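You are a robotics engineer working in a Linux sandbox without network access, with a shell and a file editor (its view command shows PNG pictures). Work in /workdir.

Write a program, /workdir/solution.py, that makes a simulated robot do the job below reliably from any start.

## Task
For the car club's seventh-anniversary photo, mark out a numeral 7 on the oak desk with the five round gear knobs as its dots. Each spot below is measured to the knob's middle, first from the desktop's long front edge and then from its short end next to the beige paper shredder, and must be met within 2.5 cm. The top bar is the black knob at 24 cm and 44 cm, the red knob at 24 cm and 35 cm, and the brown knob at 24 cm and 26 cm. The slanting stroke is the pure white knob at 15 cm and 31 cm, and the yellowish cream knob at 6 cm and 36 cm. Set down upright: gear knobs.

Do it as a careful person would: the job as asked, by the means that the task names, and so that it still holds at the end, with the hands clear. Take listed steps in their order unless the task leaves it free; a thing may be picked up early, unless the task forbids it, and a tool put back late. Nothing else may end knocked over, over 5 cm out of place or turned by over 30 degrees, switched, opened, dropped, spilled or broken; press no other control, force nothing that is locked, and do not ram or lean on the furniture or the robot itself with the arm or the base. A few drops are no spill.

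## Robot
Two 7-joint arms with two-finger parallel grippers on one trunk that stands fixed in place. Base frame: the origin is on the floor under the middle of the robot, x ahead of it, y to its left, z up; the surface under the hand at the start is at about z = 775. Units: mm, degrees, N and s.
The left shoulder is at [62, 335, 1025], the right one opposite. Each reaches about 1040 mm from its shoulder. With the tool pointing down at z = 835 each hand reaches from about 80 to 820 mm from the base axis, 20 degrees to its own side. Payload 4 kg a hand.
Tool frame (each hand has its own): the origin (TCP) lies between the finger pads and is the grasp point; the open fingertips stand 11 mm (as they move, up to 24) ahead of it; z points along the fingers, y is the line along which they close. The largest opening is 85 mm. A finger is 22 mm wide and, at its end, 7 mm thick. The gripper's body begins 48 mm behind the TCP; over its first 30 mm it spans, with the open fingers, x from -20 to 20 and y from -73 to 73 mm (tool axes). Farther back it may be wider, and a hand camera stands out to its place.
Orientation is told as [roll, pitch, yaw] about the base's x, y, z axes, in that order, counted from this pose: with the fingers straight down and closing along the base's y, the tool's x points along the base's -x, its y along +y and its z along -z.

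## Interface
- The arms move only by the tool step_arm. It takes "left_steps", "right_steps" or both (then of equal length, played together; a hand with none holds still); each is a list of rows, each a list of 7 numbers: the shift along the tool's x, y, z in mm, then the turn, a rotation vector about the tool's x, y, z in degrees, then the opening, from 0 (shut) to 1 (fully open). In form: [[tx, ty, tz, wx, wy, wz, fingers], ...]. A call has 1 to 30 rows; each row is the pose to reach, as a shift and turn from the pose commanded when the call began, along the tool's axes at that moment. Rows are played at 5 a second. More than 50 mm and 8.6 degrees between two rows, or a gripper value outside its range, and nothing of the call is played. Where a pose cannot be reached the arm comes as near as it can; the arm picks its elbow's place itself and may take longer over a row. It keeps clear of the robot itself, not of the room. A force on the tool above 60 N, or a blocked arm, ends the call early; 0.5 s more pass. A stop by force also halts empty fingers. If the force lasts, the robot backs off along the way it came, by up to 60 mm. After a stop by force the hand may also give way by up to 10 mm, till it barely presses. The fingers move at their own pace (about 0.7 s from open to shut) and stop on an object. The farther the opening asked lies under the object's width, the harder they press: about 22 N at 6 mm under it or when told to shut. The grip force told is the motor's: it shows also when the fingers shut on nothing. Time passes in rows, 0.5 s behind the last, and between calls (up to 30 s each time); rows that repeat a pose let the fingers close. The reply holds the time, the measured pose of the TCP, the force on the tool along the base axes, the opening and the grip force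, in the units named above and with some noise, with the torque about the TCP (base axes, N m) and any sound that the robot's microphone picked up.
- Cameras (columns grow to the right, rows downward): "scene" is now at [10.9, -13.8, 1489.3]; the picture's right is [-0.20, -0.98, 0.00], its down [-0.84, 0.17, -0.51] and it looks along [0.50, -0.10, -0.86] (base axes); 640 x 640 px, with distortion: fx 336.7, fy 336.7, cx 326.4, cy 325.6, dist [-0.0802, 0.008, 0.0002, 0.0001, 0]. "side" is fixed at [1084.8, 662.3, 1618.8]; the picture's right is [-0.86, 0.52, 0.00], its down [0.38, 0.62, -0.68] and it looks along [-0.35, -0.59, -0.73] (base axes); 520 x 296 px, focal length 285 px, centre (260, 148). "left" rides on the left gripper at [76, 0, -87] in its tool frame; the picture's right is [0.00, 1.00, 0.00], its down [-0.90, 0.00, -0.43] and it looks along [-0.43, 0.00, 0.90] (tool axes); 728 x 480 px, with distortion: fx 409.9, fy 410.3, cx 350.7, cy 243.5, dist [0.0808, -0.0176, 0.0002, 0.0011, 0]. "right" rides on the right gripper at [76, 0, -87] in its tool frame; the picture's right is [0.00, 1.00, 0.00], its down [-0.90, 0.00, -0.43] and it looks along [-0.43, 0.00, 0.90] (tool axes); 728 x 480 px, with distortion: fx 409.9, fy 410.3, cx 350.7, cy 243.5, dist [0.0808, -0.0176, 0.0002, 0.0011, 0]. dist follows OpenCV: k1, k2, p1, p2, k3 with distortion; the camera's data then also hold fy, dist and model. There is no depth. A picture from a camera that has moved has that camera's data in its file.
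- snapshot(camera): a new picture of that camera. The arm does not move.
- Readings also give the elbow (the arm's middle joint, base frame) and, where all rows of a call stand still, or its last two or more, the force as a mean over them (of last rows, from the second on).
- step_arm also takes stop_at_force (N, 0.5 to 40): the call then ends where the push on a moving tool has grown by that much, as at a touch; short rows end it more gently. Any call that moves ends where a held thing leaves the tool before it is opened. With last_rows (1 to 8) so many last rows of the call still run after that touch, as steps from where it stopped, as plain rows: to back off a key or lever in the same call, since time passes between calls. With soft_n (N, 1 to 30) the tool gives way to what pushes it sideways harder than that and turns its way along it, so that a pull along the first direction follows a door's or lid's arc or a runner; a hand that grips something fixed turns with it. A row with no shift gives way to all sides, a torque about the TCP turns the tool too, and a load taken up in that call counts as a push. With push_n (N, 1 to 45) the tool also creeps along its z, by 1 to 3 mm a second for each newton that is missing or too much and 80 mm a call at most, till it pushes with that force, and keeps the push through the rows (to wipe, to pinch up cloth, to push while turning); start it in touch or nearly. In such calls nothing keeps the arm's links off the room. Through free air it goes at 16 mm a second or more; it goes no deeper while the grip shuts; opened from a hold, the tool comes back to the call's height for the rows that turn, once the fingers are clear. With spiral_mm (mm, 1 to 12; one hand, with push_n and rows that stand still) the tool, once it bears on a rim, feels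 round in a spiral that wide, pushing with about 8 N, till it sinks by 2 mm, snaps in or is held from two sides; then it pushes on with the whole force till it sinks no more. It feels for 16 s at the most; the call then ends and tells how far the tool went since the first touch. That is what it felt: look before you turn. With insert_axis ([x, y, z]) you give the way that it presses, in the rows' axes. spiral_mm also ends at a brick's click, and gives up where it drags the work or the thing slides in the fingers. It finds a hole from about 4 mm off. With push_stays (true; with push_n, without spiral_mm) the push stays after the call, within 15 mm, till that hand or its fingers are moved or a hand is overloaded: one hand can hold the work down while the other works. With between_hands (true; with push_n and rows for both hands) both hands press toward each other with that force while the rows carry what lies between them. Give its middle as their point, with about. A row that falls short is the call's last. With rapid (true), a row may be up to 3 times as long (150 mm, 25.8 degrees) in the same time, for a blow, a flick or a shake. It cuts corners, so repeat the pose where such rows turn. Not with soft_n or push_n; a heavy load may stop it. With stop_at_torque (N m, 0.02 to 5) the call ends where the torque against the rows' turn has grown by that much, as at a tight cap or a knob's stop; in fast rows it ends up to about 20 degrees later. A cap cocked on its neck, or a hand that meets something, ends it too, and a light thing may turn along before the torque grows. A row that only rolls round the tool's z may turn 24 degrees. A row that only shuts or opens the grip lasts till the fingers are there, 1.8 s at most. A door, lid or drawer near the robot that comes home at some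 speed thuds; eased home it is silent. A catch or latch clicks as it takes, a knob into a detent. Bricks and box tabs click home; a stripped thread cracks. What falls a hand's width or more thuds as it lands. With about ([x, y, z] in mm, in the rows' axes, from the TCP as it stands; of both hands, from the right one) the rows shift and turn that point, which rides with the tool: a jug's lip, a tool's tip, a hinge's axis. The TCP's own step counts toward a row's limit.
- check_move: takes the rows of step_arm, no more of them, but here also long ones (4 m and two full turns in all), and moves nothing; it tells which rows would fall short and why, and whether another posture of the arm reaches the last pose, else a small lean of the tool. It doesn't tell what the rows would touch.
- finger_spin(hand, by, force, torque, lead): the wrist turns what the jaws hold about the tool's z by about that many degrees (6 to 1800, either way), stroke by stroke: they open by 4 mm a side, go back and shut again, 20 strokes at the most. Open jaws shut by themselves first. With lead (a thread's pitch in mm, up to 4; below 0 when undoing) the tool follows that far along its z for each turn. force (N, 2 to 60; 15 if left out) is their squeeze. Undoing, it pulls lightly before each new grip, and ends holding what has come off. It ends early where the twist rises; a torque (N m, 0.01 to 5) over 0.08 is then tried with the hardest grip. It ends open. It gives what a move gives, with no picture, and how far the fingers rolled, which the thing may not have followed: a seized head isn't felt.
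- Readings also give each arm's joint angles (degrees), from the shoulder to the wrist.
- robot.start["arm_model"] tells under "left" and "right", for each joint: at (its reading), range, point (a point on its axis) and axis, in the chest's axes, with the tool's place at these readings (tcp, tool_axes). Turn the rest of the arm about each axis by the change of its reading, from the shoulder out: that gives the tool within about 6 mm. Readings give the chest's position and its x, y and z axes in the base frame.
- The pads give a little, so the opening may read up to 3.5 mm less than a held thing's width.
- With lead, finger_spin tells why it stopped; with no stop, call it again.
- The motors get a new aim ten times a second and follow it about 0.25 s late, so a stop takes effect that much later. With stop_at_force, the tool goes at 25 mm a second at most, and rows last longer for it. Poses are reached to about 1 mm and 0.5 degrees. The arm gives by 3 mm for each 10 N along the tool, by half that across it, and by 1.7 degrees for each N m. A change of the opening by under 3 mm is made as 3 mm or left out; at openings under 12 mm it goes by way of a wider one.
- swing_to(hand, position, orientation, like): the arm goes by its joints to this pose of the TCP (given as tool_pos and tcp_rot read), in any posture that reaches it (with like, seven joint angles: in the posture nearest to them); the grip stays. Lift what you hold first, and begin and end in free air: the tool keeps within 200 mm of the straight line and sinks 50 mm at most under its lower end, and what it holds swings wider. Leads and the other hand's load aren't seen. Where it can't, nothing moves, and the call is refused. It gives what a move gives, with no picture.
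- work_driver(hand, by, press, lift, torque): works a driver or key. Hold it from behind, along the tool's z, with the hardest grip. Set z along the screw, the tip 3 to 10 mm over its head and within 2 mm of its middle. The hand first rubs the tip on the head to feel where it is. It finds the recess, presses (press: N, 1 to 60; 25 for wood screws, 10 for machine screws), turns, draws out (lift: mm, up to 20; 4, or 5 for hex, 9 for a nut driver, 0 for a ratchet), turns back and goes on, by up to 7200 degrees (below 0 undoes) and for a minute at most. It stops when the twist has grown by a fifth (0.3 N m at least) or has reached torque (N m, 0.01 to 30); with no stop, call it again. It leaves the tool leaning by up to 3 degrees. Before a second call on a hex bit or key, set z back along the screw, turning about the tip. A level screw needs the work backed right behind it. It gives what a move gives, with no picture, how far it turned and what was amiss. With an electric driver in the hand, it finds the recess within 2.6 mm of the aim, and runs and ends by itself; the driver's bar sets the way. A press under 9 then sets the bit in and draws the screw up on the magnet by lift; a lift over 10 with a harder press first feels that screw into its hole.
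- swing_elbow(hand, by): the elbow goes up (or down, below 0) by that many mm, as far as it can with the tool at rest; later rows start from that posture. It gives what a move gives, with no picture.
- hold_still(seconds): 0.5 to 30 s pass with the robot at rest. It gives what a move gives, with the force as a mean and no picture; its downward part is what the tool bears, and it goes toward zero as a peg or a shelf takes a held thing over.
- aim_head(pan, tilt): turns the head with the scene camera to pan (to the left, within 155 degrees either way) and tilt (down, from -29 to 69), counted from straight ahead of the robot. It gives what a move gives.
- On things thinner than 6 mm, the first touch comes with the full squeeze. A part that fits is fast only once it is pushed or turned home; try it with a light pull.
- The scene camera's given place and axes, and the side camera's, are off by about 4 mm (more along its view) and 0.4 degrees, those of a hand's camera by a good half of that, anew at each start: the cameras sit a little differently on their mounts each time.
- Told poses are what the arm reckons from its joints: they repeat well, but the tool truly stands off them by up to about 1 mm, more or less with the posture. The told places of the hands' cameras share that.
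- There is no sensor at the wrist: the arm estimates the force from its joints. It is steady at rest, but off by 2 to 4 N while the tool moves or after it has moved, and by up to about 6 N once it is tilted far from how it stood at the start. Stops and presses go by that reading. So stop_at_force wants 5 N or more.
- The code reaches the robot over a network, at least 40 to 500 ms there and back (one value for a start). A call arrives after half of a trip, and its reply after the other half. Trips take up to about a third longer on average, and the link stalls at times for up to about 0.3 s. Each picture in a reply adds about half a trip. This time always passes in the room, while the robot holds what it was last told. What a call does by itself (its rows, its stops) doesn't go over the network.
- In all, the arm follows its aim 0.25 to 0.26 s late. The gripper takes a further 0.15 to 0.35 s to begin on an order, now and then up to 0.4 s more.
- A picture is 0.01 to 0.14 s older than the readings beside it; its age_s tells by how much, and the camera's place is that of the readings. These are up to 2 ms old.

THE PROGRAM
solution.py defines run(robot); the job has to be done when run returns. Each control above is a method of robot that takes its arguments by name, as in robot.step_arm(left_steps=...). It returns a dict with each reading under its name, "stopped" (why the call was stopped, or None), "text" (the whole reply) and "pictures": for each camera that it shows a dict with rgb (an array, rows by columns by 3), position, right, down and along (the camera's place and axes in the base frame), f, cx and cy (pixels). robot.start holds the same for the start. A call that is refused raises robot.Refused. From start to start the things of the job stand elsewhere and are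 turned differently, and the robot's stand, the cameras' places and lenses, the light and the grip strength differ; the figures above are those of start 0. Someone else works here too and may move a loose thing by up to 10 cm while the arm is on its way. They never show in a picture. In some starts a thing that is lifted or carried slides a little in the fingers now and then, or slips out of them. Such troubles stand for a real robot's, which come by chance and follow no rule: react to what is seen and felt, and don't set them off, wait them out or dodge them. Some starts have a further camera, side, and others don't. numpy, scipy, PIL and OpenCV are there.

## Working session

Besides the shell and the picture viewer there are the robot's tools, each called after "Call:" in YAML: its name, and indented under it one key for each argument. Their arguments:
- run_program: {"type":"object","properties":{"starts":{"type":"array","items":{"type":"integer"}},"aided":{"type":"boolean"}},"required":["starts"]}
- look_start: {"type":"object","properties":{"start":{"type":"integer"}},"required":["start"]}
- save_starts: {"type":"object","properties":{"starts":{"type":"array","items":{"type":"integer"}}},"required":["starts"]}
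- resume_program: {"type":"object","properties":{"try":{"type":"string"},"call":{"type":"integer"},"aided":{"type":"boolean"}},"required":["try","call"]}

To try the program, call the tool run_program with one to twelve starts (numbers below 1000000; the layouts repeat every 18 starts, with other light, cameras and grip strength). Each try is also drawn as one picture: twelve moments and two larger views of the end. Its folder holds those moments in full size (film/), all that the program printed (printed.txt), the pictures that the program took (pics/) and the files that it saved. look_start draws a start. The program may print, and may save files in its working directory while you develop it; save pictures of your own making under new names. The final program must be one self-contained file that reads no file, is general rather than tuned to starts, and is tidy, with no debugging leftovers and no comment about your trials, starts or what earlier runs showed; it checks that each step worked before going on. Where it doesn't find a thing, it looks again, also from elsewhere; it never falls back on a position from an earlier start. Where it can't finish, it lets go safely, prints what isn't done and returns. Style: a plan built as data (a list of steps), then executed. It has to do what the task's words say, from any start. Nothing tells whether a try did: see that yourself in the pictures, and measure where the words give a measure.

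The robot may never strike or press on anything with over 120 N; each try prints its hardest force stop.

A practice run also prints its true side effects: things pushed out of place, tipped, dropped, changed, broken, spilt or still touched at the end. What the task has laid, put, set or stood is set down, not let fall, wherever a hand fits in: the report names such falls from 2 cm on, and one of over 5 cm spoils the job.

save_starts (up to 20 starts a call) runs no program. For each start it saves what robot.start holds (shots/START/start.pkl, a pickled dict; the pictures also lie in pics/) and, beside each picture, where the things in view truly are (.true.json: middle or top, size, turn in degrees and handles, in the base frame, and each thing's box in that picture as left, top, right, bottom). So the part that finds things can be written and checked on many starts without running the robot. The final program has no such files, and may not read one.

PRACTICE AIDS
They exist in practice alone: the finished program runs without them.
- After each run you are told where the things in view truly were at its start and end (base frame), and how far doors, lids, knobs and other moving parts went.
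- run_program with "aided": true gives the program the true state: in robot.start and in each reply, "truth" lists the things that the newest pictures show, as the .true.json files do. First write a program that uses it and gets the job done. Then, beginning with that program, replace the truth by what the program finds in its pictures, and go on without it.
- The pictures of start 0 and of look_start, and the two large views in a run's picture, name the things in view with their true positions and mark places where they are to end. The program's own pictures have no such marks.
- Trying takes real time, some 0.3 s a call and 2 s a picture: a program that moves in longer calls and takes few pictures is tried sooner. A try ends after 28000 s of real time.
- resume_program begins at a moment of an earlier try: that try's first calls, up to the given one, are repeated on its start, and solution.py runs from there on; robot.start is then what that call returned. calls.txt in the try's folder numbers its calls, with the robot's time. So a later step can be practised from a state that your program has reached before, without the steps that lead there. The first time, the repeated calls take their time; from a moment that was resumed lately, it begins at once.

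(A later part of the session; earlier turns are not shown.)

View /workdir/v/h.png

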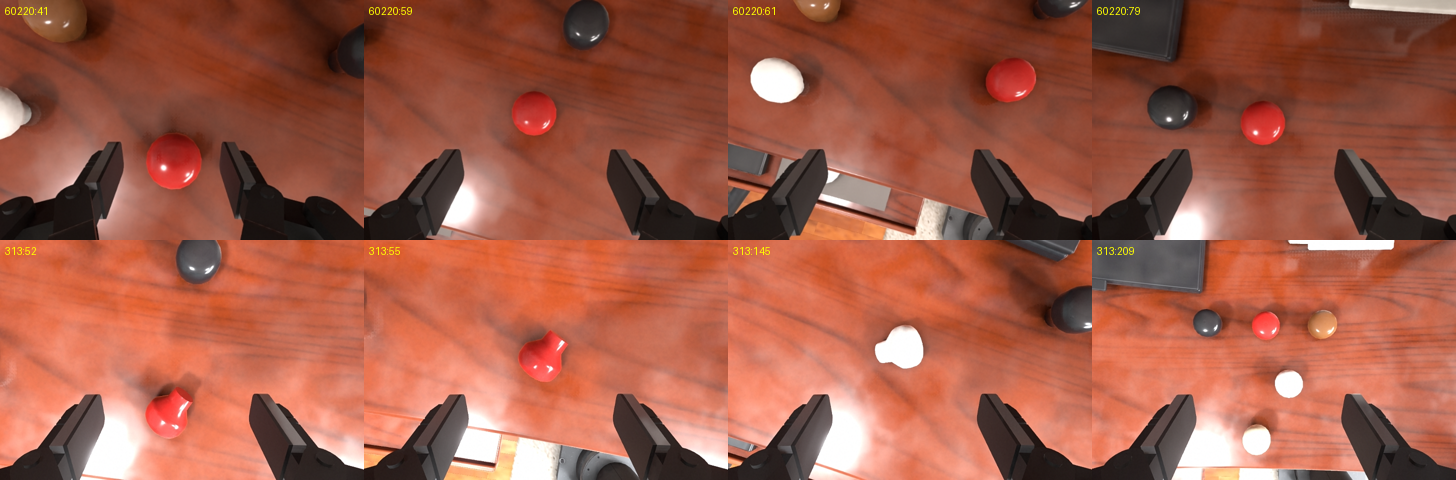

